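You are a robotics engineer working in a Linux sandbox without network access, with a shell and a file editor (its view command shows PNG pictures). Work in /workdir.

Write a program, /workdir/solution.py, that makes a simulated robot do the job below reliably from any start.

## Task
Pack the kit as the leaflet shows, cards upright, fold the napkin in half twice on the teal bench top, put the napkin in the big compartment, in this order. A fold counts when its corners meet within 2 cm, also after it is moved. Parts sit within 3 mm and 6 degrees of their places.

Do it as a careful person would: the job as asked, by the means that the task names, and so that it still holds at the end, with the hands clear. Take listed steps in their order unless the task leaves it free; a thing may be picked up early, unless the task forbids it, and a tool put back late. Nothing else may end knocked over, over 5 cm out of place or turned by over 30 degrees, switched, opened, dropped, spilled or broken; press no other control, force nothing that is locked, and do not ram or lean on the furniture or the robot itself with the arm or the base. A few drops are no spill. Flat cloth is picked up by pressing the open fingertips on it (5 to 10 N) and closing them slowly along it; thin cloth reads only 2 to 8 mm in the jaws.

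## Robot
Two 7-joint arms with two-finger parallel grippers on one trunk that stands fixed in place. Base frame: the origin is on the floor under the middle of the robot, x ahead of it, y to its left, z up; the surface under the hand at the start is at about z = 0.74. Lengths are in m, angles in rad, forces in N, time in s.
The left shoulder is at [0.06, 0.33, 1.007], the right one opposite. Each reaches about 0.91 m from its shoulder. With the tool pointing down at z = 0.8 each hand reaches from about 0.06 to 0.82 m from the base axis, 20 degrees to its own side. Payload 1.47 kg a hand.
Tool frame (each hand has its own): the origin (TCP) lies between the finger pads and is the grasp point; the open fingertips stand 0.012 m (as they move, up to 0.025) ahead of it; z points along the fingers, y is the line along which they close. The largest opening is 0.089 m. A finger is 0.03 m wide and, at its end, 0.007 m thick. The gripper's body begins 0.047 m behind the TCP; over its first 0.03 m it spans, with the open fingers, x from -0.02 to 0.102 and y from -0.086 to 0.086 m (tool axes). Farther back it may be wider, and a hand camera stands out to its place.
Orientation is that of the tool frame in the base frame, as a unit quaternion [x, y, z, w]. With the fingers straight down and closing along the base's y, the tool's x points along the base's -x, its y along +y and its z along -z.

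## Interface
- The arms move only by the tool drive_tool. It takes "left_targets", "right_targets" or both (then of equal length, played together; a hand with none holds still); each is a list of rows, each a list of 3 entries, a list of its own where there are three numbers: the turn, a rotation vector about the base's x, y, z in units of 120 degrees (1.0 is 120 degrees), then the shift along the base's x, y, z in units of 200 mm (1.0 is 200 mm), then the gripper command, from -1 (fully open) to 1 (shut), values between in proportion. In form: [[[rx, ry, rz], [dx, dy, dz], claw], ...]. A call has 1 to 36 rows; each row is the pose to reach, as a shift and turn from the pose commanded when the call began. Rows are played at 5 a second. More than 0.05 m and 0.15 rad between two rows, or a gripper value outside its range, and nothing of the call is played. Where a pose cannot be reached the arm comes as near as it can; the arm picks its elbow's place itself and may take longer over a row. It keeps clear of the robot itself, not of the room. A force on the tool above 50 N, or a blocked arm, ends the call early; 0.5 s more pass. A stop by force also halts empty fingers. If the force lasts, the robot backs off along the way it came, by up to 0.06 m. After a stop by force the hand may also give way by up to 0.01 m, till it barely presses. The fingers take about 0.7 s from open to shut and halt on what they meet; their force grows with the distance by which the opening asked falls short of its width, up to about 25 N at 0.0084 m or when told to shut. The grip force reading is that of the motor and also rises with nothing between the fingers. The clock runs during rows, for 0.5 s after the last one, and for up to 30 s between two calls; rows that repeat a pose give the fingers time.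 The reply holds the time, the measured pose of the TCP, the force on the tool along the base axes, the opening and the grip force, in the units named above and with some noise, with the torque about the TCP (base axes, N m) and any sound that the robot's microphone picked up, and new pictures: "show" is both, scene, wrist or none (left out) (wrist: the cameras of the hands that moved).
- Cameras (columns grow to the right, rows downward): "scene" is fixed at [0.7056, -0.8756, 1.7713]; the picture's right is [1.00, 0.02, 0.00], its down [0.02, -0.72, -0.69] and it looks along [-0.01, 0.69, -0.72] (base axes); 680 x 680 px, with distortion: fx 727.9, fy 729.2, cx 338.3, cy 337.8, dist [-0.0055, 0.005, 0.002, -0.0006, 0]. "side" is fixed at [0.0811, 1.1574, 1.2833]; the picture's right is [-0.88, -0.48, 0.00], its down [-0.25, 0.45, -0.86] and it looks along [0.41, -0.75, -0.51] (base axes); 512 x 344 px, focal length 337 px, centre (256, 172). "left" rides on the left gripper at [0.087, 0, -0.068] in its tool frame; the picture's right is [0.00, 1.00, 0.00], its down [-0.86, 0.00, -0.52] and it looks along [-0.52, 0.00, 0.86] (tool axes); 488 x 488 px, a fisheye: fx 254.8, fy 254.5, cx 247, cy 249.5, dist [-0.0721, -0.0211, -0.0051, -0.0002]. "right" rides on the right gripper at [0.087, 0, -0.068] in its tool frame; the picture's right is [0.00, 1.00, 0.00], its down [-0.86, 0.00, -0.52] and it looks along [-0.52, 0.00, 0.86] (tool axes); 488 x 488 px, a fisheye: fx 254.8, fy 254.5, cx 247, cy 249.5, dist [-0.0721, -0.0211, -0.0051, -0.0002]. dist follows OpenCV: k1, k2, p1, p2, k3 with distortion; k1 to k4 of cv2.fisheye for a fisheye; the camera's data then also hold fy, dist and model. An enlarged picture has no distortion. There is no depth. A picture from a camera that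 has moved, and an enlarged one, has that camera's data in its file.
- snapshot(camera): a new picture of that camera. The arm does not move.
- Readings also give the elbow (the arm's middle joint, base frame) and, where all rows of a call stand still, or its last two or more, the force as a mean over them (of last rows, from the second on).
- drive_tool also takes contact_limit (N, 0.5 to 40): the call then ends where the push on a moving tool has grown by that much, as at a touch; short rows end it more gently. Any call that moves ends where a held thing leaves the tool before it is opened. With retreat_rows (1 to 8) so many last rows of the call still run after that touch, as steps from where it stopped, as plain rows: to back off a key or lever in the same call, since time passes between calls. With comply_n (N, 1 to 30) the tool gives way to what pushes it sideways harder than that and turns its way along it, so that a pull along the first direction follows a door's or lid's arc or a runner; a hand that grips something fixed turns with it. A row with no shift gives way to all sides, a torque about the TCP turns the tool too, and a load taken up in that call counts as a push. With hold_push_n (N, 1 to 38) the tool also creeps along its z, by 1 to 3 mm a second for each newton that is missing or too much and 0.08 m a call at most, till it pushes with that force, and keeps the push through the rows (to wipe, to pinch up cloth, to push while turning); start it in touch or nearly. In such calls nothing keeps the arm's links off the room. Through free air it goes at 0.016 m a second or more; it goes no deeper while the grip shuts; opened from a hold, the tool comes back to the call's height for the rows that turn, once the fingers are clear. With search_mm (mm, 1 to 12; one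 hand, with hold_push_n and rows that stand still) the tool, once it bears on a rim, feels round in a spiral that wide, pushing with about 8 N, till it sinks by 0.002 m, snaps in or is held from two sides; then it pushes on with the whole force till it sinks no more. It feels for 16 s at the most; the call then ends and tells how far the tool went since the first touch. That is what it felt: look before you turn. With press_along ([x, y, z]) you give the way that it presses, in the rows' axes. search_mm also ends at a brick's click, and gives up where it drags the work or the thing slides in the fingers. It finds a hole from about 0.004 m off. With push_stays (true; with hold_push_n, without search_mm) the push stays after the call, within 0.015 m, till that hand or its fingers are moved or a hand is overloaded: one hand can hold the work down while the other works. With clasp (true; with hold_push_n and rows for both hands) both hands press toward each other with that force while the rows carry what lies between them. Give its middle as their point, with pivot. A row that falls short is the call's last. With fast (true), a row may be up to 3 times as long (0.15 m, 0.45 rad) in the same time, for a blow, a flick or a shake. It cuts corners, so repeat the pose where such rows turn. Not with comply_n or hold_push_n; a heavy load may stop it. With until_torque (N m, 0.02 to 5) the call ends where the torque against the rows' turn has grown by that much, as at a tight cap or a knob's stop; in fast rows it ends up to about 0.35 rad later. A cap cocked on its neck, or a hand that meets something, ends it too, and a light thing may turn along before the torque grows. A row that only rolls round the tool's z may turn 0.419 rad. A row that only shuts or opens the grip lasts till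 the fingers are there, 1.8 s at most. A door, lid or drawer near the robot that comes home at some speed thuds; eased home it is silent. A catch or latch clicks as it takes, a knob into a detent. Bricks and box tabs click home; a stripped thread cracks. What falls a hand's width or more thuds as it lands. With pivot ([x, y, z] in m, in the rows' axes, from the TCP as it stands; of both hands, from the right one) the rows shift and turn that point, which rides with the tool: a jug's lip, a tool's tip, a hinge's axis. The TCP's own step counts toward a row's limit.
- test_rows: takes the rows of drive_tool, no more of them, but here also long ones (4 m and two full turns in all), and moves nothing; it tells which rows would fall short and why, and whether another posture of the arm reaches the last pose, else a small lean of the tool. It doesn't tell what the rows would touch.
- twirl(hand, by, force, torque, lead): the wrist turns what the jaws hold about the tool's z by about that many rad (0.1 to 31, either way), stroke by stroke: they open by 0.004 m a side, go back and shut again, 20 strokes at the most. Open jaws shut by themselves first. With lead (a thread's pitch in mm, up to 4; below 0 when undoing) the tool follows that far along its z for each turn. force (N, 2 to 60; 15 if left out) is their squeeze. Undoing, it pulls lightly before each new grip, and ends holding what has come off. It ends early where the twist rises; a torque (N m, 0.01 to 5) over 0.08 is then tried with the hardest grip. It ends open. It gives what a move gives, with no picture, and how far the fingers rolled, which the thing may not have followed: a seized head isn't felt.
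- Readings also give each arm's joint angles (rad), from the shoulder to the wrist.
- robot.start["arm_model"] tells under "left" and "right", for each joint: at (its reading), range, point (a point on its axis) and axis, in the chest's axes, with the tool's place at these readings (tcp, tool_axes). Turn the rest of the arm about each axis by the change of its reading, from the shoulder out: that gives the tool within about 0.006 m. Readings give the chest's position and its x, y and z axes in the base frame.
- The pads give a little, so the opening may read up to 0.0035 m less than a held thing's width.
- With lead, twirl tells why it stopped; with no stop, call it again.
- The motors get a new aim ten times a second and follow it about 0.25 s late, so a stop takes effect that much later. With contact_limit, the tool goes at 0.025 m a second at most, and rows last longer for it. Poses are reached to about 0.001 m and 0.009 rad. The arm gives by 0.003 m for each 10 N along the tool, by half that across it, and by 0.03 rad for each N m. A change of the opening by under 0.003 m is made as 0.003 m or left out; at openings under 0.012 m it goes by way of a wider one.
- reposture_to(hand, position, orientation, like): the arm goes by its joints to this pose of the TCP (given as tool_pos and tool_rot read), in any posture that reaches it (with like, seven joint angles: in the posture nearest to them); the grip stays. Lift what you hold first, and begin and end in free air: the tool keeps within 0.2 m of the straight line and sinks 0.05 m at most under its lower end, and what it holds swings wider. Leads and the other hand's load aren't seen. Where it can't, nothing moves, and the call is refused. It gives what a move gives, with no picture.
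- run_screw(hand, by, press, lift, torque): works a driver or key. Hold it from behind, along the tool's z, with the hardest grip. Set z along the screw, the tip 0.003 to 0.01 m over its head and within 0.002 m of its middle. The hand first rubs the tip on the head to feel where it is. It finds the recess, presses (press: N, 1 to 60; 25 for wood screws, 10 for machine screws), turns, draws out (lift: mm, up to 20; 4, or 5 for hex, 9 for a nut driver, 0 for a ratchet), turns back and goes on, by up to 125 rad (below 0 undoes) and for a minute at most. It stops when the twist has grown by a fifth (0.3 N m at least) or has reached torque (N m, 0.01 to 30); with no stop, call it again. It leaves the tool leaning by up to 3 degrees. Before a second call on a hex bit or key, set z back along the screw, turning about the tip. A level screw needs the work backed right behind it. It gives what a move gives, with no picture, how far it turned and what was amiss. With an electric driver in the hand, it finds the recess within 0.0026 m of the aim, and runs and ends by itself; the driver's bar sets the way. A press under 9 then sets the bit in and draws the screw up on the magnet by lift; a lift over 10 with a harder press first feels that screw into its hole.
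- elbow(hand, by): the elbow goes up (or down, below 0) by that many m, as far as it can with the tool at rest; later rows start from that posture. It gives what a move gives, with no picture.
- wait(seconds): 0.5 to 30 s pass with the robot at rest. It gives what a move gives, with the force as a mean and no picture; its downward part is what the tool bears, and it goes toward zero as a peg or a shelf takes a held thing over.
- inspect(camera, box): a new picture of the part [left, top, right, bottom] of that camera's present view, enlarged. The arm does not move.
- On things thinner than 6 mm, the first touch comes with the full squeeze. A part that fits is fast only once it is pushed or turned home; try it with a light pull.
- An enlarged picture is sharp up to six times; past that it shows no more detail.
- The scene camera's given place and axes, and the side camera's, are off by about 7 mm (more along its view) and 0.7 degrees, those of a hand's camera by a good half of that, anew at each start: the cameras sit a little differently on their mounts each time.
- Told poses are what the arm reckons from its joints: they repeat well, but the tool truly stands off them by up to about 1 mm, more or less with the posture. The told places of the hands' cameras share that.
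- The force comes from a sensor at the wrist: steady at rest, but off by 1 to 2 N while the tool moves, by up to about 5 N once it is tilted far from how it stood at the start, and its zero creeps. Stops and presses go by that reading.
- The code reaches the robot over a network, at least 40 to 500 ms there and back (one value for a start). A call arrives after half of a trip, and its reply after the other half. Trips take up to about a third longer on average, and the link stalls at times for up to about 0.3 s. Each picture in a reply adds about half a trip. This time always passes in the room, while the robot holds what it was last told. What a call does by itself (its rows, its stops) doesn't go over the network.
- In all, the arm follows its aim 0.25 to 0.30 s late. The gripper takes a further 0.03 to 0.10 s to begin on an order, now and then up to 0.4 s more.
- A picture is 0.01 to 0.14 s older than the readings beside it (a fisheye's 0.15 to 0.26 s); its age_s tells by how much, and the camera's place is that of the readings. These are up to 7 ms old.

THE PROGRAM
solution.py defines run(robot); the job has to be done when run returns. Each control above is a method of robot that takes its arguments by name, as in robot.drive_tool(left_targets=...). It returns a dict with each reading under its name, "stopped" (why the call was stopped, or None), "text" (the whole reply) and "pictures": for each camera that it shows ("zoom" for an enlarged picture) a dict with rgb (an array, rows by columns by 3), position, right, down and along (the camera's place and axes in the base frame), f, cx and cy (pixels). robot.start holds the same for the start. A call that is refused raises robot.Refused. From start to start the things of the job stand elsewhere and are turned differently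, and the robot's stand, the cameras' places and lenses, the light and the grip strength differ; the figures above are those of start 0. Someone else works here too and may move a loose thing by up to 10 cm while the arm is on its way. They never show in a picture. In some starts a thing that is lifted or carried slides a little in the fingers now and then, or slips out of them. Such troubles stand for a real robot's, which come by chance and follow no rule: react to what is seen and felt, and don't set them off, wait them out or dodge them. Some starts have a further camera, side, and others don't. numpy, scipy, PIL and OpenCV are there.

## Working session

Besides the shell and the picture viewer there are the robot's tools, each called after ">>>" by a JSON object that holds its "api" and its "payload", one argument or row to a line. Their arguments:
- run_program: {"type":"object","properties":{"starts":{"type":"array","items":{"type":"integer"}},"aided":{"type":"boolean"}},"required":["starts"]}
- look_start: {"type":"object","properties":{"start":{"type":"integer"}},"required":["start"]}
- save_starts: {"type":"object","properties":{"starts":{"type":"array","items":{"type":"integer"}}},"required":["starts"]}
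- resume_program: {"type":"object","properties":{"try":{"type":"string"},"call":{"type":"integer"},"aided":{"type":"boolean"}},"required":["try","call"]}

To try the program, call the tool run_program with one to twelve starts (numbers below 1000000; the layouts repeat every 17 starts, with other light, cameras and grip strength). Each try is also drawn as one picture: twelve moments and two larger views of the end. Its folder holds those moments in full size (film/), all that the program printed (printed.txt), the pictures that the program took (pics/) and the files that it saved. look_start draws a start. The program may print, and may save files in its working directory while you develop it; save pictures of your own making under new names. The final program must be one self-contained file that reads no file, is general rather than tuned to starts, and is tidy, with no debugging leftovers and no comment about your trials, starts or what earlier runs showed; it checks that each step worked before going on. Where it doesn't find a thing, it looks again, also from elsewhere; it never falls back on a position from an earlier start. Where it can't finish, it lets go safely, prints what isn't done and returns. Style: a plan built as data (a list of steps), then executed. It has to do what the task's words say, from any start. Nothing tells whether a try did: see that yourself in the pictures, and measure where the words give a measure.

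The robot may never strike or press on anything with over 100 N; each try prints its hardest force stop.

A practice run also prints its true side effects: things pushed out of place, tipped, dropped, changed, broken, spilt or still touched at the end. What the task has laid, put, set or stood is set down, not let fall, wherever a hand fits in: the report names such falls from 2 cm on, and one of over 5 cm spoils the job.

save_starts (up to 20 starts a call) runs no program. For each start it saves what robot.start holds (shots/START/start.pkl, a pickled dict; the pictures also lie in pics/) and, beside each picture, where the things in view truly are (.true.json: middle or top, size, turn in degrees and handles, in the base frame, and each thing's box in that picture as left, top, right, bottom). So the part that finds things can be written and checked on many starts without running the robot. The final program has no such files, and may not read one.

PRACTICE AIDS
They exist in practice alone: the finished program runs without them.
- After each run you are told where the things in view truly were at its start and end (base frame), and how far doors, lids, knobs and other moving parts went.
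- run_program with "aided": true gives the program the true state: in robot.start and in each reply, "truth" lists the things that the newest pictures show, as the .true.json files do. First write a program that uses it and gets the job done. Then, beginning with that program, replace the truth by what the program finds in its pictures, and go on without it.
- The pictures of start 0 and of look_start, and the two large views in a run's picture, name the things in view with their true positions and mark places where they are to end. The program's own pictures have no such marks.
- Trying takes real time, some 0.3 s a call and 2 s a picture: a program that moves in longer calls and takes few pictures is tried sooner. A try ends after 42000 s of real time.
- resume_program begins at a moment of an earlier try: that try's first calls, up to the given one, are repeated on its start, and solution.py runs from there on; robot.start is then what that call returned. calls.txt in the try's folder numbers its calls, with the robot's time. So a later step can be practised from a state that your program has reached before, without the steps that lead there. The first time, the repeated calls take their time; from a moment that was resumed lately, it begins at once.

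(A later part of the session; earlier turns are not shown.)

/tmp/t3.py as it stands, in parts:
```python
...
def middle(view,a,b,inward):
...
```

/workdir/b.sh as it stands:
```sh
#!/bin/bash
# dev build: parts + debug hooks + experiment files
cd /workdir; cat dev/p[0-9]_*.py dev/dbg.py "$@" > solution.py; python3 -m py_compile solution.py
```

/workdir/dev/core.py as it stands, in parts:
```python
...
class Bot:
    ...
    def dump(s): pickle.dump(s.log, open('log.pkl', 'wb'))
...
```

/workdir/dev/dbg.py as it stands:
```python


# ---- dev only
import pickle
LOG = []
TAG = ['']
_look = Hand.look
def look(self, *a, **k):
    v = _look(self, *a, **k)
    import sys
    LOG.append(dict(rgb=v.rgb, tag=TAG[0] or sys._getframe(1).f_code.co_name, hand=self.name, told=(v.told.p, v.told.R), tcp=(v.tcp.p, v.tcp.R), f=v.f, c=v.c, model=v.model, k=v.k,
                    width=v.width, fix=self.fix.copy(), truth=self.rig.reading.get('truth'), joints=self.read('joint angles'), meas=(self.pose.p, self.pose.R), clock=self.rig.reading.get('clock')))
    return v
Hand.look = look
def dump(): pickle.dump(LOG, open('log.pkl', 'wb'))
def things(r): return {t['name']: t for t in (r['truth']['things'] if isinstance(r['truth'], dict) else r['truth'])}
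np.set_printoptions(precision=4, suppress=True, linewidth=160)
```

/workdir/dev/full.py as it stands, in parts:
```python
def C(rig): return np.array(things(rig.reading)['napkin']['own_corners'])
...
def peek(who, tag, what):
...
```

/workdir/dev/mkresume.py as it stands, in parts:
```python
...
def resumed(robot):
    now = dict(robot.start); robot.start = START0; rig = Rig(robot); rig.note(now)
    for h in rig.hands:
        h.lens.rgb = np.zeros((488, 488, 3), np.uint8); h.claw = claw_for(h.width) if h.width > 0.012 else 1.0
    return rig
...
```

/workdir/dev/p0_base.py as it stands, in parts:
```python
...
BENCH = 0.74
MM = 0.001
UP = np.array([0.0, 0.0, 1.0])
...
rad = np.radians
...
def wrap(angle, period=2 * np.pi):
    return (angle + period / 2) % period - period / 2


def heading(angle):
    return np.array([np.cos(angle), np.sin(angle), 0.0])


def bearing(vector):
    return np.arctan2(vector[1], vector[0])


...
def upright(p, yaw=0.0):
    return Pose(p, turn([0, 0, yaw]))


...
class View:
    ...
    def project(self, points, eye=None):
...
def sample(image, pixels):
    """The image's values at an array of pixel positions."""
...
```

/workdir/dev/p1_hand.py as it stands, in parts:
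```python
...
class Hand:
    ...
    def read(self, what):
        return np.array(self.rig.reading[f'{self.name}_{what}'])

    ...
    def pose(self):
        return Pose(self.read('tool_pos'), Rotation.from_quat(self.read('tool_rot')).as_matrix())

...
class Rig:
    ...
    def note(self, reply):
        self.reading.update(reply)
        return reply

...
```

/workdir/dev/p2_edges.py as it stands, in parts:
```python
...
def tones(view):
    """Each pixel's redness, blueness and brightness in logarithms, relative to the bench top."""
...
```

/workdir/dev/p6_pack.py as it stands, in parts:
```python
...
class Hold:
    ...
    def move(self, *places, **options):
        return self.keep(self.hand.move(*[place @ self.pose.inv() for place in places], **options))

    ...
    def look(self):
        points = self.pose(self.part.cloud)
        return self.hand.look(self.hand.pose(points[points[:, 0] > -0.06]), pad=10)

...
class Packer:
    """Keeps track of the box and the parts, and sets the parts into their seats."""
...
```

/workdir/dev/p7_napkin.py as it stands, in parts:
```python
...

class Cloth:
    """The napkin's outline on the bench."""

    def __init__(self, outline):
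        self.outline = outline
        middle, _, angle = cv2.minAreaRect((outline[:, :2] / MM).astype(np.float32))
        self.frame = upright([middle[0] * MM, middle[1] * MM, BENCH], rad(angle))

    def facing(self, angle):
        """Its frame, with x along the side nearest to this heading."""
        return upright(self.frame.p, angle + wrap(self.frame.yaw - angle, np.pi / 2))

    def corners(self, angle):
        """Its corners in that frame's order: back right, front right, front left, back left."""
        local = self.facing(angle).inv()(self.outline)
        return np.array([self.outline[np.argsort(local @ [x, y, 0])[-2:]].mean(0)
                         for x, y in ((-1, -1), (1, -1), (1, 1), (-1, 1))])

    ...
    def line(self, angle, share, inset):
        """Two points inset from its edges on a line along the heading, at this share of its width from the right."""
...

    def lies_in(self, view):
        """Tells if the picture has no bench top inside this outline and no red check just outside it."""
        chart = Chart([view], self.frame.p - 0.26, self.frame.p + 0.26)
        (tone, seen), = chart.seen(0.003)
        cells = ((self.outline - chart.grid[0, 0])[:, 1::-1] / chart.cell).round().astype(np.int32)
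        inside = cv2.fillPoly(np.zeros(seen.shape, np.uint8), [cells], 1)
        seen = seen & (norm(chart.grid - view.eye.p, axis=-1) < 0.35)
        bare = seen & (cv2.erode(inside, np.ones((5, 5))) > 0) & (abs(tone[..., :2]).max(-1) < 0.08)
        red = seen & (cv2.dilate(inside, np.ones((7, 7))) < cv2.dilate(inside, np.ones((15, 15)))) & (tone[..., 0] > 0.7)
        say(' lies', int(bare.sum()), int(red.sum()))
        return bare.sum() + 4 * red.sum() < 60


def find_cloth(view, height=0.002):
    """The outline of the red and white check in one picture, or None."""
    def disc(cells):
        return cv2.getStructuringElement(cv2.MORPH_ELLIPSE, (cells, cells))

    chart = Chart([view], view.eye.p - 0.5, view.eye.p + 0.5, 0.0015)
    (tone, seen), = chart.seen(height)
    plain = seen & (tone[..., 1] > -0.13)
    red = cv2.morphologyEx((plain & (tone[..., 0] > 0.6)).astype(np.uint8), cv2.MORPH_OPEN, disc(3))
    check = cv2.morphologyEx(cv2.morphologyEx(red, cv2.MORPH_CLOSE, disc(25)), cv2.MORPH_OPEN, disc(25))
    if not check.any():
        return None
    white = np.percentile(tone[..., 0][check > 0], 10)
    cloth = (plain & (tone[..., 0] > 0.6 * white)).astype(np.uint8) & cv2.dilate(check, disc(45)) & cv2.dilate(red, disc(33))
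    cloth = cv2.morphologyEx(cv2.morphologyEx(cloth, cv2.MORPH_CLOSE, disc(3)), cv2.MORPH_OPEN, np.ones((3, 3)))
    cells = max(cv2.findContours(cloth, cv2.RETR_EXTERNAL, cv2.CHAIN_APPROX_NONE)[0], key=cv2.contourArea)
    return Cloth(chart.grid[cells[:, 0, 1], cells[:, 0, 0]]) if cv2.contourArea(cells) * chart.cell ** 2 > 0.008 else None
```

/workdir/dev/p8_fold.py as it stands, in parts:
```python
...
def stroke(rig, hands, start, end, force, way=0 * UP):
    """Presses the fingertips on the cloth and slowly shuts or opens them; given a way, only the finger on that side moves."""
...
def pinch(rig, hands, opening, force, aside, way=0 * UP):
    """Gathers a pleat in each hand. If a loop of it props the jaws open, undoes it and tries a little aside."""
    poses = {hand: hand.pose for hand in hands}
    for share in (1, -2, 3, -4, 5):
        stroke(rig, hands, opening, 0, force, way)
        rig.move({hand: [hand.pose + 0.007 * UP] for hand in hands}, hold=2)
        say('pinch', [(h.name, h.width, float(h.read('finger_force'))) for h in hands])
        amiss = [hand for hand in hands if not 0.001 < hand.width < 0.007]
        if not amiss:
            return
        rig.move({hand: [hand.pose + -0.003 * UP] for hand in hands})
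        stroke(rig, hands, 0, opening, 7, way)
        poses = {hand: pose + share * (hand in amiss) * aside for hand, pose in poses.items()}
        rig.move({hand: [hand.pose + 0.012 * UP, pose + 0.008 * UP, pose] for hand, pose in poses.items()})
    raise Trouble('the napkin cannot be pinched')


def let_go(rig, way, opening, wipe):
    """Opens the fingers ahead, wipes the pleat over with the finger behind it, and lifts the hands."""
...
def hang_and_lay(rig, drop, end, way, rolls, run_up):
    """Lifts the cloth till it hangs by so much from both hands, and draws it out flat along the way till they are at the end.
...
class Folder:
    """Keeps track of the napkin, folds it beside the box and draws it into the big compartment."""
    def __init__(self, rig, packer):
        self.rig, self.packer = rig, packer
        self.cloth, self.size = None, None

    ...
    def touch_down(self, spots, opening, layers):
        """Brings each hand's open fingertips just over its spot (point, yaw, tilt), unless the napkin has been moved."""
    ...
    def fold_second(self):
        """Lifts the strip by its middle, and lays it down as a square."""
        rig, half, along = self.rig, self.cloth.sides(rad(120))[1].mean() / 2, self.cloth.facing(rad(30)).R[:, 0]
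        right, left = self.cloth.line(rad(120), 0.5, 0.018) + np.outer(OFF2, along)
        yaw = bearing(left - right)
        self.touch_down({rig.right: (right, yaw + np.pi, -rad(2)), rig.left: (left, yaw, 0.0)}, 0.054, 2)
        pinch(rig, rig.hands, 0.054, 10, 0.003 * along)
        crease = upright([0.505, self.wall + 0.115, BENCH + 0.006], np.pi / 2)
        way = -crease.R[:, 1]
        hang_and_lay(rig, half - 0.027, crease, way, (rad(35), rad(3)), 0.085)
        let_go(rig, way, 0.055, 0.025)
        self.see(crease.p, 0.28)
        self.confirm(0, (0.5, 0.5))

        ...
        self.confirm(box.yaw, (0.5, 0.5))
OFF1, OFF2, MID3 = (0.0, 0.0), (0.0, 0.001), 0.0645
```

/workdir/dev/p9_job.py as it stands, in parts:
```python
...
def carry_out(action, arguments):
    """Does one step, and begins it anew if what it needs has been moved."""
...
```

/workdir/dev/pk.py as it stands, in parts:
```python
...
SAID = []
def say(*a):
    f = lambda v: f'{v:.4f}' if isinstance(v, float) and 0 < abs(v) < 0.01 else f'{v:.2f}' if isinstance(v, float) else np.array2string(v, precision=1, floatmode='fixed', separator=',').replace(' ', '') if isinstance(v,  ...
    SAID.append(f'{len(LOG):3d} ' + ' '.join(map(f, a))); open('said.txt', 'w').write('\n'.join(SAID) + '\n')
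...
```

```bash
cd /workdir && cat dev/p6_pack.py; cat dev/mkresume.py dev/rc.py dev/lib.py dev/show.py
```

```text
# ---------------------------------------------------------------- packing

class Hold:
    """A part in the fingers, with its pose in the tool frame.

    Later changes are measured against how it looked when it was gripped, so that errors of its model drop out.
    A card between the pads shows only its edge, so it is felt rather than looked at.
    """

    def __init__(self, hand, part):
        self.hand, self.part, self.width, self.pose = hand, part, hand.width, hand.pose.inv() @ part.pose
        self.edge_on = self.width < 0.01
        if self.edge_on:
            square = turn(np.cross(self.pose.R[:, 1], [0, np.sign(self.pose.R[1, 1]), 0]))
            self.pose = Pose(self.pose.p * [1, 0, 1], square @ self.pose.R)
        else:
            view = self.look()
            self.pose = view.tcp.inv() @ locate(part, [view], part.pose, (0.002, 0.001, 0.0007), lean=0.01 * bool(part.rest))[0]
            self.seen, self.clear = self.match(view, self.pose, (0.001, 0.0005, 0.003), (0.001, 0.0007))

    @property
    def place(self):
        return self.hand.pose @ self.pose

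    def keep(self, stopped):
        """Passes on why a move stopped, unless the part is gone."""
        if 'left the tool' in (stopped or '') or self.hand.width < 0.5 * self.width:
            raise Slipped(f'the {self.part.name} slipped out of the fingers')
        return stopped

    def move(self, *places, **options):
        return self.keep(self.hand.move(*[place @ self.pose.inv() for place in places], **options))

    def sink(self, level, limit):
        """Lowers the part's foot toward a height till it meets so much force; gives the height it is at."""
        self.move(self.place.at_height(level), pace=0.006, contact_limit=limit)
        return self.place.p[2]

    def look(self):
        points = self.pose(self.part.cloud)
        return self.hand.look(self.hand.pose(points[points[:, 0] > -0.06]), pad=10)

    def match(self, view, start, freedom, reaches):
        """Fits the outline, free by so much to sink, to shift level and to turn between the pads."""
        def moved(x):
            return Pose(x[0] * down + x[1] * np.cross([0, 1, 0], down) + [0, x[2], 0], turn([x[3], x[4], x[5]])) @ start

        def outline(eye):
            rows = self.part.outline(eye)
            return rows[rows[:, 2] > RACK] if self.part.rest else rows

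        down, eye = -view.tcp.R[2], view.tcp.inv() @ view.eye
        spread = [*freedom[:2], 0.0005, 0.001, freedom[2], 0.001]
        x, met, count = fit([(view, gripper_mask(view), outline, lambda x: moved(x).inv() @ eye)], spread, reaches)
        return moved(x), met * (count > 12)

    def check(self, view=None):
        """Looks whether the part has slid or turned in the fingers; tells if it was made out."""
        view = view or self.look()
        down = -view.tcp.R[2]
        tries = [self.match(view, self.seen + drop * down, (0.01, 0.0001, 0.001), (0.002, 0.001, 0.0007))
                 for drop in (0, 0.004, 0.008, 0.013)]
        seen, met = max(tries, key=lambda found: found[1])
        self.how = 'sunk', round(met, 2)
        if met < self.clear - 0.12:
            tries = [self.match(view, Pose(drop * down, turn([0, pitch, 0])) @ self.seen, (0.01, 0.01, 0.2), (0.004, 0.002, 0.001, 0.0007))
                     for drop in (0, 0.006, 0.012) for pitch in (0, -0.08, 0.08, -0.16, 0.16)]
            seen, met = max([(seen, met + 0.1)] + tries, key=lambda found: found[1])
            self.how += ('free', round(max(t[1] for t in tries), 2))
        if met > 0.4:
            self.pose, self.seen = seen @ self.seen.inv() @ self.pose, seen
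        return met > 0.4


class Packer:
    """Keeps track of the box and the parts, and sets the parts into their seats."""

    def __init__(self, rig):
        self.rig, self.box = rig, None
        self.parts = {part.name: part for part in kit()}

    def others(self, part=None):
        return [other for other in self.parts.values() if other is not part and other.pose]

    def room(self, part):
        return Room(self.box, np.vstack([self.box(BOX_CLOUD)] + [other.pose(other.cloud) for other in self.others(part)]))

    def place_box(self, box):
        self.box = box
        for part in self.parts.values():
            if part.packed:
                part.pose = box @ part.seat

    def seek_box(self, hand):
        for x, y in ((0.58, 0.1 * hand.side), (0.6, -0.1 * hand.side), (0.45, 0), (0.7, 0.2 * hand.side)):
            hand.go(viewpoint([x, y, BENCH], -0.3 * hand.side, rad(20), 0.45), hold=2)
            box = find_box(hand.look())
            if box:
                return self.place_box(box)
        raise Trouble('the box is not to be seen')

    def calibrate(self, name):
        """Works out how the hand's camera really sits, from views of the box and of the fingers."""
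        hand = getattr(self.rig, name)
        self.rig.other(hand).park()
        for _ in range(3):
            self.seek_box(hand)
            views, azimuth = [], hand.arm.azimuth(self.box.p)
            for yaw, tilt, distance, x in ((0, 31, 0.36, -0.04), (-45, 15, 0.3, -0.05), (45, 15, 0.3, -0.05),
                                           (0, 45, 0.3, 0.08), (0, 20, 0.22, -0.02)):
                hand.move(viewpoint(self.box([x, 0, 0.02]), azimuth + rad(yaw), rad(tilt), distance), hold=2)
                views.append(hand.look(self.box(BOX_CLOUD)))
            hand.grip(0.06)
            fingers = hand.look(hand.pose(corners([-0.015, -0.04, -0.01], [0.015, 0.04, 0.025])))
            hand.grip(OPEN)
            fix, box, met = solve_mount(views, fingers, self.box)
            say(name, 'cal', fix * 1000, met)
            if met > 0.5:
                hand.fix = fix
                return self.place_box(box)
        raise Trouble(f'the {name} camera cannot be calibrated')

    def survey(self):
        """Looks over the bench beside the box till every part still to be packed is found."""
        hand, views = self.rig.right, []
        self.rig.left.park()
        hand.grip(OPEN)
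        for spots in SURVEYS:
            for x, y, yaw, tilt in spots:
                hand.go(hand.arm.eased(overhead([x, self.box.p[1] + y, BENCH], rad(yaw), 0.33, rad(tilt))), hold=3)
                views.append(hand.look())
            missing = spot_parts([part for part in self.parts.values() if not part.packed], views, self.box)
            say('survey', [part.name for part in missing])
            if not missing:
                return
        raise Trouble('not found: ' + ', '.join(part.name for part in missing))

    def approach(self, part, take):
        """Takes the hand over the part and looks at it closely; tells if it stands as expected."""
        hand, expected = take.hand, part.pose
        self.rig.other(hand).park()
        hand.grip(take.opening + 0.03)
        stations, views = [take.tool + 0.06 * UP], []
        if take.width < 0.01:
            aside = part.pose.R[:, 1] * np.sign(part.pose.R[:, 1] @ (hand.arm.shoulder - part.pose.p))
            stations.insert(0, hand.arm.eased((take.tool + 0.12 * aside).at_height(CRUISE)))
        for station in stations:
            stopped = hand.go(station, hold=3)
            views.append(hand.look(part.pose(part.cloud), pad=14))
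        pose, met = locate_near(part, views, part.pose, (0.004, 0.003, 0.002, 0.001, 0.0007), self.others(part), 0.01 * bool(part.rest))
        say(' pre', stopped, (expected.inv() @ pose).p * 1000, np.degrees(wrap(pose.yaw - expected.yaw)), met)
        if met < 0.5:
            self.survey()
            return False
        part.pose = pose
        return expected.gap(pose)[0] < 0.005 and expected.gap(pose)[1] < 0.1

    def take(self, part, take, grip):
        """Grips the part; gives the hold, or None."""
        hand = take.hand
        hand.grip(take.opening)
        stopped = hand.move(grip + 0.03 * UP, grip, pace=0.02, contact_limit=4)
        if not stopped:
            hand.grip(0)
            if abs(hand.width - take.width) < 0.003:
                hold = Hold(hand, part)
                say(' grip', hand.width - take.width, ((hand.pose @ hold.pose).p - part.pose.p) * 1000, hold.edge_on or hold.clear)
                if hold.edge_on or hold.clear > 0.4:
                    return hold
        say(' NO GRIP', stopped, hand.width)
        hand.grip(take.opening)
        hand.move(hand.pose + 0.06 * UP, pace=0.02)
        return None

    def carry(self, hold, goal):
        """Takes the part over its goal, just high enough to pass over what stands in between."""
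        hand, start, points = hold.hand, hold.place, self.room(hold.part).points
        way = (goal.p - start.p)[:2]
        shares = np.clip((points[:, :2] - start.p[:2]) @ way / (way @ way + 1e-9), 0, 1)
        aside = norm(points[:, :2] - start.p[:2] - shares[:, None] * way, axis=1) - norm(hold.part.cloud[:, :2], axis=1).max()
        foot = max(BENCH + 0.06, points[aside < 0.03, 2].max(initial=0) + 0.02, points[aside < 0.15, 2].max(initial=0) - 0.025)
        hold.move(start.at_height(max(start.p[2], min(foot, start.p[2] + 0.02))), pace=0.012)
        stations = hand.route(goal @ hold.pose.inv(), foot + hand.pose.p[2] - hold.place.p[2])
        hold.keep(hand.travel(stations, 0.035))
        hold.keep(hand.move(stations[-1], hold=1))

    def sight_box(self, hold, seat):
        """Takes the box's pose anew as this hand sees it over the seat, and follows the box if it has been moved."""
        for _ in range(3):
            view = hold.hand.look(self.box(seat(corners([-0.1, -0.1, 0.016], [0.1, 0.1, 0.016]))))
            lumps = [other.pose(other.cloud) for other in self.others(hold.part)] + [hold.place(hold.part.cloud)]
            hidden = cv2.dilate(cover(view, lumps, gripper_mask(view)), np.ones((5, 5)))
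            x, met, count = fit([(view, hidden, box_outline, lambda x: self.box.nudged(x).inv() @ view.eye)],
                                [0.003, 0.003, 0.001, 0.0005, 0.0005, 0.02], (0.005, 0.003, 0.002, 0.001, 0.0007))
            say(' box', x * 1000, met, count)
            if met > 0.5 and count > 12:
                self.place_box(self.box.nudged(flat(x[[0, 1, 5]])))
                return
            hold.keep(hold.hand.move(hold.hand.arm.eased(hold.hand.pose + 0.15 * UP), hold=2))
            self.place_box(find_box(hold.hand.look(), self.box) or self.box)
            self.carry(hold, self.box @ seat)
        raise Trouble('the box is not to be made out')

    def tamp(self, hold, seat):
        """Presses a card's edge on the box's near wall, which sets it level in the fingers and tells how low it hangs."""
        wall = self.box @ Pose([-0.1617, seat.p[1], RIM], seat.R)
        self.carry(hold, wall)
        level = hold.sink(wall.p[2] - 0.004, 12)
        say(' tamp', (level - wall.p[2]) * 1000)
        hold.pose = hold.hand.pose.inv() @ hold.place.at_height(wall.p[2])
        self.carry(hold, self.box @ seat)

    def lower(self, hold, goal):
        """Lowers the part into its seat, circling under a light push if it meets the edge; tells if it went in."""
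        hand, part, floor = hold.hand, hold.part, goal.p[2]
        mouth, target = part.socket - part.drop, floor - 0.004 * (not part.drop)
        for k in range(4):
            stopped = hold.move(goal + (mouth + 0.012 - 0.0015 * k) * UP, pace=0.015, hold=1, contact_limit=4)
            if stopped or abs((goal.inv() @ hold.place)(part.sole) - part.sole)[:, :2].max() < 0.0005:
                break
        heights = [hold.sink(target, 2) - floor]
        for radius in (0.0012, 0.0012, 0.0018, 0.0024):
            if heights[-1] > 0.55 * mouth:
                middle = (goal @ hold.pose.inv()).at_height(hand.pose.p[2])
                circle = [middle + radius * heading(goal.yaw + k * np.pi / 4) for k in range(2, 11)]
                hold.keep(hand.play(circle + [middle], hold_push_n=2 if mouth > 0.02 else 3, press_along=[0, 0, -1]))
                heights.append(hold.place.p[2] - floor)
        if 0.001 < heights[-1] < mouth - 0.002:
            heights.append(hold.sink(target, 7) - floor)
        say(' lower', k, np.array(heights) * 1000, (goal.inv() @ hold.place).p[:2] * 1000)
        if heights[-1] < 0.0045 or heights[0] - heights[-1] > max(mouth - 0.003, 0.008):
            if hold.edge_on or not part.rest or hold.check() and norm((goal.inv() @ hold.place).p[:2]) < 0.004:
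                return True
        hold.move(hold.place.at_height(floor + mouth + 0.025), pace=0.01)
        return False

    def insert(self, hold, seat):
        for attempt in range(5):
            before = hold.pose
            if not hold.edge_on:
                ok = hold.check()
                say(' held', ok, (hold.pose.p - before.p) @ hold.hand.pose.R.T * 1000, turn_of(hold.pose.R @ before.R.T) * 1000, hold.how[1:])
            elif attempt:
                self.tamp(hold, seat)
            self.sight_box(hold, seat)
            probe(self, hold.part, hold.hand, hold.pose)
            if self.lower(hold, self.box @ seat):
                return
        raise Trouble(f'the {hold.part.name} does not go into its seat')

    def straighten(self, hand, part, top):
        """Nudges a card that leans in its slot upright, between fingers that do not quite grip it."""
        hand.grip(0.016)
        hand.move(top + -0.012 * UP, pace=0.01, hold=1)
        self.rig.grip([hand], part.thickness + 0.0025, rows=4)
        hand.grip(0.016)

    def sits(self, hand, part):
        """Tells if the part stands where it was set: a card by a touch on its top, a container by a look."""
        if part.rest:
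            top = part.pose(part.height * UP)
            yaw = hand.arm.azimuth(top) + wrap(part.pose.yaw - hand.arm.azimuth(top), np.pi)
            tap = hand.arm.eased(tips_at(top, yaw, 0.0, 0))
            hand.grip(0)
            hand.move(tap + 0.025 * UP)
            probe(self, part, None, None)
            touched = hand.move(tap + -0.007 * UP, pace=0.006, contact_limit=5)
            excess = hand.pose(corners([-0.015, 0, fingertip(0)], [0.015, 0, fingertip(0)]))[:, 2].min() - top[2]
            hand.move(tap + 0.008 * UP)
            if touched and part.socket < 0.02:
                self.straighten(hand, part, tap)
            hand.move(hand.pose + 0.04 * UP, pace=0.02)
            say(' tap', bool(touched), excess * 1000)
            probe(self, part, None, None)
            return bool(touched) and abs(excess) < 0.003
        view = hand.look(part.pose(part.cloud), pad=10)
        seen, met = locate(part, [view], part.pose, (0.003, 0.002, 0.001), self.others(part), part.socket)
        say(' sits', (part.pose.inv() @ seen).p * 1000, met)
        return met > 0.4 and seen.gap(part.pose)[0] < 0.004

    def plan(self, part):
        """The stances to take the part to its seat, or else to stand it in the big compartment for another grip."""
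        for goal in [part.seat + part.drop * UP] + [Pose(BAY)] * (not part.rest):
            pair = choose(self.rig.hands, part, self.box @ goal, self.room(part))
            if pair:
                return *pair, goal.p[0] != BAY[0]
        raise Trouble(f'no hand can take the {part.name} to its seat')

    def pack(self, name):
        part = self.parts[name]
        for _ in range(6):
            take, put, final = self.plan(part)
            hand, grip, seat = take.hand, take.pose.inv() @ take.tool, self.box.inv() @ put.pose
            say(name, hand.name, np.degrees(np.arccos(-take.tool.R[2, 2])), choose.cost, final)
            part.pose = take.pose
            hold = self.approach(part, take) and self.take(part, take, part.pose @ grip)
            if not hold:
                continue
            self.carry(hold, self.box @ seat)
            if final:
                self.insert(hold, seat)
            else:
                hold.sink(put.pose.p[2] - 0.004, 3)
            hand.grip(put.opening)
            hand.move(hand.pose + 0.06 * UP, pace=0.02, hold=1)
            part.pose, part.packed = self.box @ seat + -part.drop * final * UP, final
            if final:
                if not self.sits(hand, part):
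                    print('NOT SITTING', name)
                return
        raise Trouble(f'the {name} cannot be packed')


# Where the camera stands to look over the parts: x, y from the box, yaw and tilt in degrees.
SURVEYS = (((0.36, -0.27, 0, 10), (0.52, -0.36, 0, 17), (0.64, -0.2, 0, 23), (0.79, -0.3, 0, 31)),
           ((0.72, -0.42, -20, 25), (0.8, -0.14, 20, 33), (0.45, -0.15, 40, 12), (0.33, -0.42, -30, 8)))
# writes dev/res.py: what a resumed dev run needs from the start reply (arm model, camera data)
import sys, pickle, numpy as np
s = pickle.load(open(f'/workdir/shots/{sys.argv[1]}/start.pkl', 'rb'))
def plain(x):
    if isinstance(x, dict): return {k: plain(v) for k, v in x.items() if k not in ('rgb', 'text')}
    return x.tolist() if isinstance(x, np.ndarray) else x
s = plain(s); s['pictures'] = {k: dict(s['pictures'][k], rgb=None) for k in ('left', 'right')}
open('/workdir/dev/res.py', 'w').write(f'''
START0 = {s!r}
def resumed(robot):
    now = dict(robot.start); robot.start = START0; rig = Rig(robot); rig.note(now)
    for h in rig.hands:
        h.lens.rgb = np.zeros((488, 488, 3), np.uint8); h.claw = claw_for(h.width) if h.width > 0.012 else 1.0
    return rig
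''')
import sys; sys.path.insert(0,'/workdir/dev')
from show import *
L=load(sys.argv[1] if len(sys.argv)>1 and sys.argv[1]!='-' else None); tags=(sys.argv[2] if len(sys.argv)>2 else 'rect').split(',')
ims=[l['rgb'] for l in L if l['tag'] in tags]; H=int(sys.argv[3]) if len(sys.argv)>3 else 400
ims=[cv2.resize(i,(int(i.shape[1]*H/i.shape[0]),H),interpolation=cv2.INTER_AREA) for i in ims]
rows=[[]]
for i in ims:
    if sum(j.shape[1] for j in rows[-1])+i.shape[1]>1600: rows.append([])
    rows[-1].append(i)
rows=[np.hstack(r) for r in rows]; W=max(r.shape[1] for r in rows)
cv2.imwrite('/tmp/m1.png',np.vstack([np.pad(r,((0,0),(0,W-r.shape[1]),(0,0))) for r in rows])[...,::-1])
import sys, glob, pickle, time, json
sys.path.insert(0, '/workdir/dev')
from show import *
for _f in sorted(glob.glob('/workdir/dev/p[0-9]_*.py')): exec(compile(open(_f).read(), _f, 'exec'))
np.set_printoptions(precision=2, suppress=True, linewidth=170)
def mkview(l, fix=None):
    R = l['told'][1]
    v = View(dict(rgb=l['rgb'], position=l['told'][0], right=R[:, 0], down=R[:, 1], along=R[:, 2], f=l['f'][0], fy=l['f'][1], cx=l['c'][0] + .5, cy=l['c'][1] + .5, model=l['model'], dist=l['k']), None, Pose(*l['tcp']), l['width'])
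    v.eye = v.told.nudged(l['fix'] if fix is None else fix); v.l = l
    return v
def truth(start, cam='scene'):
    T = {}
    for f in glob.glob(f'/workdir/shots/{start % 17}/pics/*.true.json'):
        T.update({t['name']: t for t in json.load(open(f))['things']})
    return T
def tbox(T): return upright([*T['gift box']['centre'][:2], BENCH], rad(T['gift box']['yaw'] + 90))
def draw(view, rows, eye, mask=None, reach=0.001, k=2):
    im = cv2.resize(view.rgb, None, fx=k, fy=k, interpolation=cv2.INTER_CUBIC)
    mask = np.zeros(view.rgb.shape[:2], np.uint8) if mask is None else mask
    m = cv2.resize(mask, None, fx=k, fy=k); im[(m > 0) & (cv2.erode(m, np.ones((3, 3))) == 0)] = (0, 255, 255)
    P, px, n, w, sc = trace(view, rows, eye, mask, reach)
    for p in view.project(P, eye): cv2.circle(im, tuple(np.round((p + .5) * k - .5).astype(int)), 2, (0, 255, 0), -1)
    for p in px[w > 0.2]: cv2.circle(im, tuple(np.round((p + .5) * k - .5).astype(int)), 1, (255, 0, 0), -1)
    return im
TN={'divider':'box divider','garlic bulb':'garlic bulb','salt pot':'salt pot','vinegar bottle':'vinegar bottle','tamper':'wooden tamper','dill jar':'dill seed jar','mustard jar':'mustard seed jar','chilli jar':'chilli flake jar','peppercorn jar':'peppercorn jar','gift card':'gift card','price ticket':'kit price ticket'}
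import sys, pickle, glob, cv2, numpy as np
def last_run(k=-1): return sorted(glob.glob('/workdir/runs/*'))[k]
def load(run=None):
    run = run or last_run()
    if not str(run).startswith('/'): run = glob.glob('/workdir/runs/%03d_*' % int(run))[0]
    return pickle.load(open(glob.glob(run + '/**/log.pkl', recursive=True)[0], 'rb'))
def mont(ims, cols, out='/tmp/m1.png', size=488, labels=None):
    rows = (len(ims) + cols - 1) // cols
    M = np.zeros((rows * size, cols * size, 3), np.uint8)
    for k, i in enumerate(ims):
        if i.ndim == 2: i = np.dstack([i] * 3)
        s = size / max(i.shape[:2]); i = cv2.resize(np.ascontiguousarray(i.astype(np.uint8)), None, fx=s, fy=s, interpolation=cv2.INTER_AREA if s < 1 else cv2.INTER_CUBIC)[:size, :size].copy()
        if labels: cv2.putText(i, str(labels[k]), (4, 16), 0, 0.55, (255, 0, 255), 2)
        M[k // cols * size:k // cols * size + i.shape[0], k % cols * size:k % cols * size + i.shape[1]] = i
    cv2.imwrite(out, M[..., ::-1])
if __name__ == '__main__':
    L = load(sys.argv[1] if len(sys.argv) > 1 and sys.argv[1] != '-' else None)
    idx = eval(sys.argv[2]) if len(sys.argv) > 2 else range(len(L))
    idx = [i for i in idx if i < len(L)]
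    cols = int(sys.argv[3]) if len(sys.argv) > 3 else 4
    size = int(sys.argv[4]) if len(sys.argv) > 4 else 488
    mont([L[i]['rgb'] for i in idx], cols, size=size, labels=[f"{i} {L[i]['tag']}" for i in idx])
```

```bash
cd /workdir && ls runs | tail -8 && for r in runs/055_*; do echo $r; cat $r/said.txt 2>/dev/null || find $r -name said.txt -exec cat {} \; ; done | cut -c1-200; ls shots | tr '\n' ' '
```

```text
051_start6
052_start6
053_start17
053_start21
054_start34
054_start38
055_start34
055_start38
runs/055_start34
  0 == raise the arms 0
  0 == calibrate the left camera 8
  7 left cal [-0.2,-3.9,1.5,-7.5,-3.2,0.2] 0.96
  7 fix [[-0.237, -3.941, 1.474, -7.54, -3.189, 0.234], [0.0, 0.0, 0.0, 0.0, 0.0, 0.0]] [0.6457, 0.0632, 0.74] 0.0156
  7 == find the napkin 35
  9 seen open [[417,490],[532,207],[819,317],[700,608]]
  9 == fold the napkin once 43
 10  lies 0 0
 12 seen open [[282,519],[293,206],[601,217],[587,530]]
 13  lies 0 0
 13  stroke [(0.002, 27.9, 5.5), (0.002, 27.9, 8.5)] 96.70
 13 pinch [('left', 0.002, 28.5), ('right', 0.002, 28.4)]
 13 taut 0.28 2.85
 14 hang STRIP lower-top A [-8,3] B [-10,-5]
 14 laid STRIP lower-top A [-8,-1] B [-7,-5]
 16 seen STRIP lower-top A [-7,0] B [-7,-4]
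 16 excess [5.1,2.5,0.1,-9.0]
 16 == fold the napkin again 135
 17  lies 0 0
 17  stroke [(0.0036, 3.8, 13.3), (0.0036, 4.4, 10.1)] 171.00
 17 pinch [('left', 0.0036, 3.1), ('right', 0.0032, 3.9)]
 18 hang SQUARE along [19,6,5] across [-14,-3,1] MAX 36 0.07 177
 18 laid SQUARE along [15,-4,-6] across [-11,-1,5] MAX 26 0.24 182
 18  UNWIND left True [-74.0,12.0,76.0,105.0,-12.0,75.0,95.0] [-6.0,4.0,3.0,105.0,-1.0,75.0,86.0]
 20 seen SQUARE along [15,-5,-7] across [-11,-1,5] MAX 27 0.28 209
 20 excess [-0.5,11.2,-3.6,-11.7]
 20 == turn the napkin to the box 209
 21  lies 0 0
 23 seen SQUARE along [15,-4,-7] across [-11,0,5] MAX 27 0.27 234
 23 excess [3.6,16.1,-7.3,-13.3]
 23 == put the napkin in the big compartment 234
 24  lies 0 0
 24  stroke [(0.0071, 10.2, 11.6)] 247.50
 24 pinch [('left', 0.0071, 10.0)]
 24  stroke [(0.0868, 3.1, 7.6)] 255.30
 24  stroke [(0.0048, 27.8, 13.2)] 262.50
 24 pinch [('left', 0.0048, 28.1)]
 25 pinched SQUARE along [11,-10,-11] across [-4,6,11] MAX 27 0.17 264
 26 landed SQUARE along [13,-5,-4] across [-6,1,5] MAX 20 0.15 270
 26  stroke [(0.0868, 3.1, 6.6)] 275.50
 28 stowed SQUARE along [12,-6,-6] across [-7,1,5] MAX 22 0.17 283
 28 excess [-1.3,-14.8,-46.2,-46.1]
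 28 TROUBLE the napkin does not lie neatly folded
runs/055_start38
  0 == raise the arms 0
  0 == calibrate the left camera 8
  7 left cal [-1.7,1.4,7.2,-0.7,-3.0,2.4] 0.95
  7 fix [[-1.741, 1.401, 7.24, -0.744, -2.987, 2.355], [0.0, 0.0, 0.0, 0.0, 0.0, 0.0]] [0.6311, -0.1603, 0.74] 0.0049
  7 == find the napkin 41
  9 seen open [[405,349],[414,43],[721,45],[712,360]]
  9 == fold the napkin once 50
 10  lies 0 0
 10  stroke [(0.002, 28.7, 9.2), (0.0024, 3.6, 5.9)] 85.50
 10 pinch [('left', 0.002, 28.2), ('right', 0.0024, 2.8)]
 10 taut 0.28 2.60
 11 hang STRIP lower-top A [-6,3] B [-8,-1]
 11 laid STRIP lower-top A [-6,0] B [-6,-2]
 13 seen STRIP lower-top A [-4,0] B [-6,-3]
 13 excess [5.0,7.8,-2.2,-4.1]
 13 == fold the napkin again 130
 14  lies 0 0
 14  stroke [(0.0104, 25.4, 10.1), (0.0056, 4.2, 10.5)] 168.30
 14 pinch [('left', 0.0104, 24.3), ('right', 0.0028, 27.8)]
 14  stroke [(0.0547, 1.5, 7.2), (0.0547, 1.0, 6.8)] 177.00
 14  stroke [(0.0032, 6.8, 9.1), (0.0108, 25.2, 10.4)] 190.40
 14 pinch [('left', 0.0032, 7.1), ('right', 0.0108, 25.2)]
 14  stroke [(0.0545, 1.0, 6.9), (0.0545, 1.3, 6.7)] 198.10
 14  stroke [(0.0112, 27.7, 11.7), (0.0043, 2.5, 8.9)] 210.80
 14 pinch [('left', 0.0108, 28.2), ('right', 0.0028, 28.2)]
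 14  stroke [(0.054, 1.2, 6.7), (0.0545, 0.5, 7.1)] 219.60
 14  stroke [(0.006, 6.1, 9.1), (0.0052, 4.2, 9.2)] 232.20
 14 pinch [('left', 0.0028, 27.8), ('right', 0.0048, 3.9)]
 15 hang SQUARE along [16,-15,-20] across [-12,13,21] MAX 52 0.07 239
 15 laid SQUARE along [11,-34,-41] across [-8,26,32] MAX 66 0.27 244
 15  UNWIND left True [-38.0,5.0,69.0,108.0,-9.0,70.0,84.0] [20.0,1.0,9.0,108.0,-5.0,69.0,80.0]
 17 seen SQUARE along [13,-36,-43] across [-8,21,27] MAX 66 0.29 273
 17 excess [-3.0,22.7,2.8,-4.4]
 17 == turn the napkin to the box 273
 18  lies 0 0
 20 seen SQUARE along [12,-35,-42] across [-7,21,28] MAX 64 0.29 301
 20 excess [-0.2,26.3,2.3,-5.9]
 20 TROUBLE the napkin does not lie neatly folded
0 1 10 11 12 13 14 15 16 2 3 4 5 6 7 8 9 
```

>>> {"api": "save_starts", "payload": {
  "starts": [38,34]
}}

```text
shots/38: start.pkl, pics/000_scene.true.json, pics/000_right.true.json, pics/000_left.true.json, pics/000_side.true.json
shots/34: start.pkl, pics/000_scene.true.json, pics/000_right.true.json, pics/000_left.true.json, pics/000_side.true.json
```

```bash
cd /workdir && python3 dev/mkresume.py 38 && python3 - <<'E'
import re
s=open('dev/p7_napkin.py').read()
s=s.replace('''    def __init__(self, outline):
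        self.outline = outline
''','''    def __init__(self, outline, view):
        self.outline, self.view = outline, view
''')
s=s.replace('''    def lies_in(self, view):''','''    def on_stripe(self, point, way):
        """The point, shifted along the way to the nearest edge of a stripe. The check marks the top layer's true middle."""
        steps = np.arange(-0.048, 0.0485, MM)
        grid = point + 0.003 * UP + steps[:, None, None] * way + np.arange(-0.008, 0.009, 0.002)[:, None] * np.cross(UP, way)
        redness = sample(tones(self.view)[..., 0], self.view.project(grid)).mean(1)
        wave = (redness - redness.mean()) * np.hanning(len(steps)) @ np.exp(2j * np.pi * steps / CHECK)
        return point + wrap(np.angle(wave) + np.pi / 2, np.pi) * CHECK / (2 * np.pi) * way

    def lies_in(self, view):''')
s=s.replace("return Cloth(chart.grid[cells[:, 0, 1], cells[:, 0, 0]]) if","return Cloth(chart.grid[cells[:, 0, 1], cells[:, 0, 0]], view) if")
s=s.replace('''class Cloth:''','''CHECK = 0.02375     # the period of its pattern


class Cloth:''')
open('dev/p7_napkin.py','w').write(s)
s=open('dev/p8_fold.py').read()
s=s.replace('''        right, left = self.cloth.line(rad(120), 0.5, 0.018) + np.outer(OFF2, along)
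        yaw = bearing(left - right)
        self.touch_down({rig.right: (right, yaw + np.pi, -rad(2)), rig.left: (left, yaw, 0.0)}, 0.054, 2)
        pinch(rig, rig.hands, 0.054, 10, 0.003 * along)
''','''        right, left = [self.cloth.on_stripe(point, along) + off * along for point, off in zip(self.cloth.line(rad(120), 0.5, 0.018), OFF2)]
        say('snap', ([right, left] - self.cloth.line(rad(120), 0.5, 0.018)) @ along * 1000)
        yaw = bearing(left - right)
        self.touch_down({rig.right: (right, yaw + np.pi, -rad(2)), rig.left: (left, yaw, 0.0)}, W2, 2)
        pinch(rig, rig.hands, W2, F2, 0.003 * along)
''')
s=s.replace("hang_and_lay(rig, half - 0.027, crease, way, (rad(35), rad(3)), 0.085)\n        let_go(rig, way, 0.055, 0.025)","hang_and_lay(rig, half - W2 / 2, crease, way, (rad(35), rad(R2)), 0.085)\n        let_go(rig, way, *GO2)")
s=s.replace("OFF1, OFF2, MID3 = (0.0, 0.0), (0.0, 0.001), 0.0645","OFF1, OFF2, MID3, W2, F2, R2, GO2 = (0.0, 0.0), (0.0, 0.0), 0.0645, 0.084, 11, 3, (0.07, 0.035)")
s=s.replace("0.001 < hand.width < 0.007]","0.001 < hand.width < 0.0085]")
open('dev/p8_fold.py','w').write(s)
E
cat > dev/nx.py <<'E'

FIXES = {38: ([-1.741,1.401,7.24,-0.744,-2.987,2.355], [0.6311,-0.1603], 0.0049), 34: ([-0.237,-3.941,1.474,-7.54,-3.189,0.234], [0.6457,0.0632], 0.0156),
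         6: ([1.403,-2.353,-3.31,1.895,-3.08,6.692], [0.5824,-0.0573], 0.0374)}
def run(robot):
    rig = resumed(robot); packer = Packer(rig); folder = Folder(rig, packer)
    fix, box, yaw = FIXES[RS]; rig.left.fix = np.array(fix) / 1000; packer.box = upright([*box, BENCH], yaw); folder.size = 0.318
    try:
        folder.cloth = find_cloth(rig.left.look()); peek(folder, 'seen', folder.cloth.view)
        for step in STEPS:
            say('==', step, round(rig.reading['clock']))
            try: carry_out(getattr(folder, step), ())
            except (Trouble, robot.Refused) as e: say('TROUBLE', e); break
    finally:
        dump(); print('\n'.join(s[4:] for s in SAID if 'lies' not in s[:10] and 'UNWIND' not in s))
E
cat > dev/x.py <<'E'
RS, STEPS = 38, ['fold_second']
E
./b.sh dev/pk.py dev/res.py dev/nx.py dev/x.py; sed -n 60,75p runs/055_start38/calls.txt | cut -c1-150
```

```text
60 118.2 s drive_tool
61 120.1 s drive_tool
62 121.2 s drive_tool
63 122.9 s drive_tool
64 124.2 s drive_tool
65 126.0 s drive_tool
66 128.0 s drive_tool
67 129.7 s drive_tool
68 130.0 s snapshot
69 131.9 s drive_tool
70 132.9 s drive_tool
71 134.8 s drive_tool
72 137.0 s drive_tool
73 138.9 s drive_tool
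74 141.6 s drive_tool
75 144.3 s drive_tool
```

>>> {"api": "resume_program", "payload": {
  "try": "055_start38",
  "call": 68,
  "aided": true
}}

```text
start 38: the program crashed; ended at 131 s after 1 calls; force stops 0; side effects: none; picture: runs/057_start38/film.png
truly, at the start (base frame, m): gift box middle [0.631, -0.161, 0.758], turned -90.0 degrees; dill seed jar middle [0.597, -0.43, 0.773], turned 55.0 degrees; mustard seed jar middle [0.303, -0.295, 0.773], turned -2.0 degrees; chilli flake jar middle [0.916, -0.206, 0.773], turned -141.0 degrees; peppercorn jar middle [0.402, -0.322, 0.773], turned 72.0 degrees; garlic bulb middle [0.419, -0.427, 0.766], turned -168.0 degrees; salt pot middle [0.703, -0.442, 0.769], turned 52.0 degrees; vinegar bottle middle [0.656, -0.549, 0.793], turned -92.0 degrees; wooden tamper middle [0.495, -0.56, 0.785], turned 176.0 degrees; box divider middle [0.576, -0.321, 0.767], turned 1.0 degrees; gift card middle [0.746, -0.319, 0.773], turned 1.0 degrees; kit price ticket middle [0.822, -0.39, 0.769], turned -72.0 degrees; napkin middle [0.563, 0.199, 0.742], its own corners [[0.405, 0.349, 0.741], [0.414, 0.043, 0.741], [0.721, 0.045, 0.741], [0.712, 0.36, 0.741]], 92% lying open; teal bench top top [0.613, -0.01, 0.74], turned -90.0 degrees; big compartment top [0.575, -0.161, 0.746], turned -90.0 degrees; pickling kit leaflet middle [0.931, 0.118, 0.873], turned -90.0 degrees
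truly, at the end (base frame, m): gift box middle [0.631, -0.161, 0.758], turned -90.0 degrees; dill seed jar middle [0.597, -0.43, 0.773], turned 55.0 degrees; mustard seed jar middle [0.303, -0.295, 0.773], turned -2.0 degrees; chilli flake jar middle [0.916, -0.206, 0.773], turned -141.0 degrees; peppercorn jar middle [0.402, -0.322, 0.773], turned 72.0 degrees; garlic bulb middle [0.419, -0.427, 0.766], turned -168.0 degrees; salt pot middle [0.703, -0.442, 0.769], turned 52.0 degrees; vinegar bottle middle [0.656, -0.549, 0.793], turned -92.0 degrees; wooden tamper middle [0.495, -0.56, 0.785], turned 176.0 degrees; box divider middle [0.576, -0.321, 0.767], turned 1.0 degrees; gift card middle [0.746, -0.319, 0.773], turned 1.0 degrees; kit price ticket middle [0.822, -0.39, 0.769], turned -72.0 degrees; napkin middle [0.434, 0.202, 0.741], its own corners [[0.535, 0.349, 0.742], [0.26, 0.191, 0.741], [0.256, 0.185, 0.741], [0.531, 0.347, 0.741]], 52% lying open; teal bench top top [0.613, -0.01, 0.74], turned -90.0 degrees; big compartment top [0.575, -0.161, 0.746], turned -90.0 degrees; cup tread middle [0.488, -0.91, 0.746], turned -90.0 degrees

Traceback (most recent call last):
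  File "solution.py", line 1694, in run
    folder.cloth = find_cloth(rig.left.look()); peek(folder, 'seen', folder.cloth.view)
                                                ^^^^
NameError: name 'peek' is not defined
```

```bash
cd /workdir && cat > r.sh <<'E'
#!/bin/bash
# resume build: parameters as arguments (python lines)
cd /workdir; printf '%s\n' "" "$@" > dev/x.py; ./b.sh dev/pk.py dev/full.py dev/res.py dev/nx.py dev/x.py
E
chmod +x r.sh; ./r.sh "RS, STEPS = 38, ['fold_second']"
```

```text
(no output)
```

>>> {"api": "resume_program", "payload": {
  "try": "055_start38",
  "call": 68,
  "aided": true
}}

```text
start 38: the program ran to its end; ended at 217 s after 38 calls; force stops 0; side effects: none; picture: runs/058_start38/film.png
truly, at the start (base frame, m): gift box middle [0.631, -0.161, 0.758], turned -90.0 degrees; dill seed jar middle [0.597, -0.43, 0.773], turned 55.0 degrees; mustard seed jar middle [0.303, -0.295, 0.773], turned -2.0 degrees; chilli flake jar middle [0.916, -0.206, 0.773], turned -141.0 degrees; peppercorn jar middle [0.402, -0.322, 0.773], turned 72.0 degrees; garlic bulb middle [0.419, -0.427, 0.766], turned -168.0 degrees; salt pot middle [0.703, -0.442, 0.769], turned 52.0 degrees; vinegar bottle middle [0.656, -0.549, 0.793], turned -92.0 degrees; wooden tamper middle [0.495, -0.56, 0.785], turned 176.0 degrees; box divider middle [0.576, -0.321, 0.767], turned 1.0 degrees; gift card middle [0.746, -0.319, 0.773], turned 1.0 degrees; kit price ticket middle [0.822, -0.39, 0.769], turned -72.0 degrees; napkin middle [0.563, 0.199, 0.742], its own corners [[0.405, 0.349, 0.741], [0.414, 0.043, 0.741], [0.721, 0.045, 0.741], [0.712, 0.36, 0.741]], 92% lying open; teal bench top top [0.613, -0.01, 0.74],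 turned -90.0 degrees; big compartment top [0.575, -0.161, 0.746], turned -90.0 degrees; pickling kit leaflet middle [0.931, 0.118, 0.873], turned -90.0 degrees
truly, at the end (base frame, m): gift box middle [0.631, -0.161, 0.758], turned -90.0 degrees; dill seed jar middle [0.597, -0.43, 0.773], turned 55.0 degrees; mustard seed jar middle [0.303, -0.295, 0.773], turned -2.0 degrees; chilli flake jar middle [0.916, -0.206, 0.773], turned -141.0 degrees; peppercorn jar middle [0.402, -0.322, 0.773], turned 72.0 degrees; garlic bulb middle [0.419, -0.427, 0.766], turned -168.0 degrees; salt pot middle [0.703, -0.442, 0.769], turned 52.0 degrees; vinegar bottle middle [0.656, -0.549, 0.793], turned -92.0 degrees; wooden tamper middle [0.495, -0.56, 0.785], turned 176.0 degrees; box divider middle [0.576, -0.321, 0.767], turned 1.0 degrees; gift card middle [0.746, -0.319, 0.773], turned 1.0 degrees; kit price ticket middle [0.822, -0.39, 0.769], turned -72.0 degrees; napkin middle [0.47, 0.071, 0.744], its own corners [[0.399, 0.153, 0.741], [0.393, 0.14, 0.744], [0.383, 0.133, 0.743], [0.379, 0.139, 0.741]], 27% lying open; teal bench top top [0.613, -0.01, 0.74], turned -90.0 degrees; big compartment top [0.575, -0.161, 0.746], turned -90.0 degrees; cup tread middle [0.488, -0.91, 0.746], turned -90.0 degrees
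seen STRIP lower-top A [-4,0] B [-6,-3]
== fold_second 130
snap [0.9,2.3]
 stroke [(0.006, 3.2, 10.6), (0.0069, 5.5, 11.9)] 175.30
pinch [('left', 0.0028, 28.1), ('right', 0.006, 3.4)]
hang SQUARE along [17,23,9] across [-9,-11,0] MAX 28 0.08 182
laid SQUARE along [9,8,-12] across [-8,-10,4] MAX 24 0.22 187
seen SQUARE along [10,14,-6] across [-7,0,13] MAX 26 0.27 216
excess [-8.9,12.7,5.3,-2.7]
```

```bash
cd /workdir && cat > dev/ex1.py <<'E'

def layers(rig, tag, along, up=False, shot=True):
    rig.note(rig.robot.snapshot(camera='scene'))
    c = C(rig); b = np.cross(UP, along); ints = lambda v: str((np.array(v) * 1000).round().astype(int).tolist()).replace(' ', '')
    say(tag, 'A', ints([-(c[3] - c[0]) @ along * -1, (c[3] - c[0]) @ b, (c[3] - c[0])[2]]), 'B', ints([(c[1] - c[2]) @ along, (c[2] - c[1]) @ b, (c[2] - c[1])[2]]), 'len', ints([(c[0] - c[1]) @ along]), [(h.width, float(h.read('finger_force'))) for h in rig.hands])
    if shot:
        h = rig.left; TAG[0] = 'p'; h.look(h.pose(corners([0, -0.04, -0.03], [0.02, 0.04, 0.04]))); TAG[0] = ''
def probe2(self):
    rig, along = self.rig, self.cloth.facing(rad(30)).R[:, 0]
    right, left = [self.cloth.on_stripe(point, along) for point in self.cloth.line(rad(120), 0.5, 0.018)]
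    yaw = bearing(left - right); right = right + INS[0] * heading(yaw); left = left - INS[1] * heading(yaw)
    self.touch_down({rig.right: (right, yaw + np.pi, -rad(2)), rig.left: (left, yaw, 0.0)}, W2, 2)
    layers(rig, 'down', along)
    stroke(rig, rig.hands, W2, 0, F2)
    layers(rig, 'shut', along)
    for dz in (0.007, 0.015, 0.03, 0.05):
        rig.move({hand: [hand.pose + dz * UP] for hand in rig.hands}, hold=2, pace=0.02)
        layers(rig, f'up{dz}', along)
Folder.probe2 = probe2
INS = (0, 0)
E
cat > r.sh <<'E'
#!/bin/bash
# resume build: parameters as arguments (python lines)
cd /workdir; printf '%s\n' "" "$@" > dev/x.py; ./b.sh dev/pk.py dev/full.py dev/res.py dev/nx.py dev/ex1.py dev/x.py
E
./r.sh "RS, STEPS = 38, ['probe2']"
```

```text
(no output)
```

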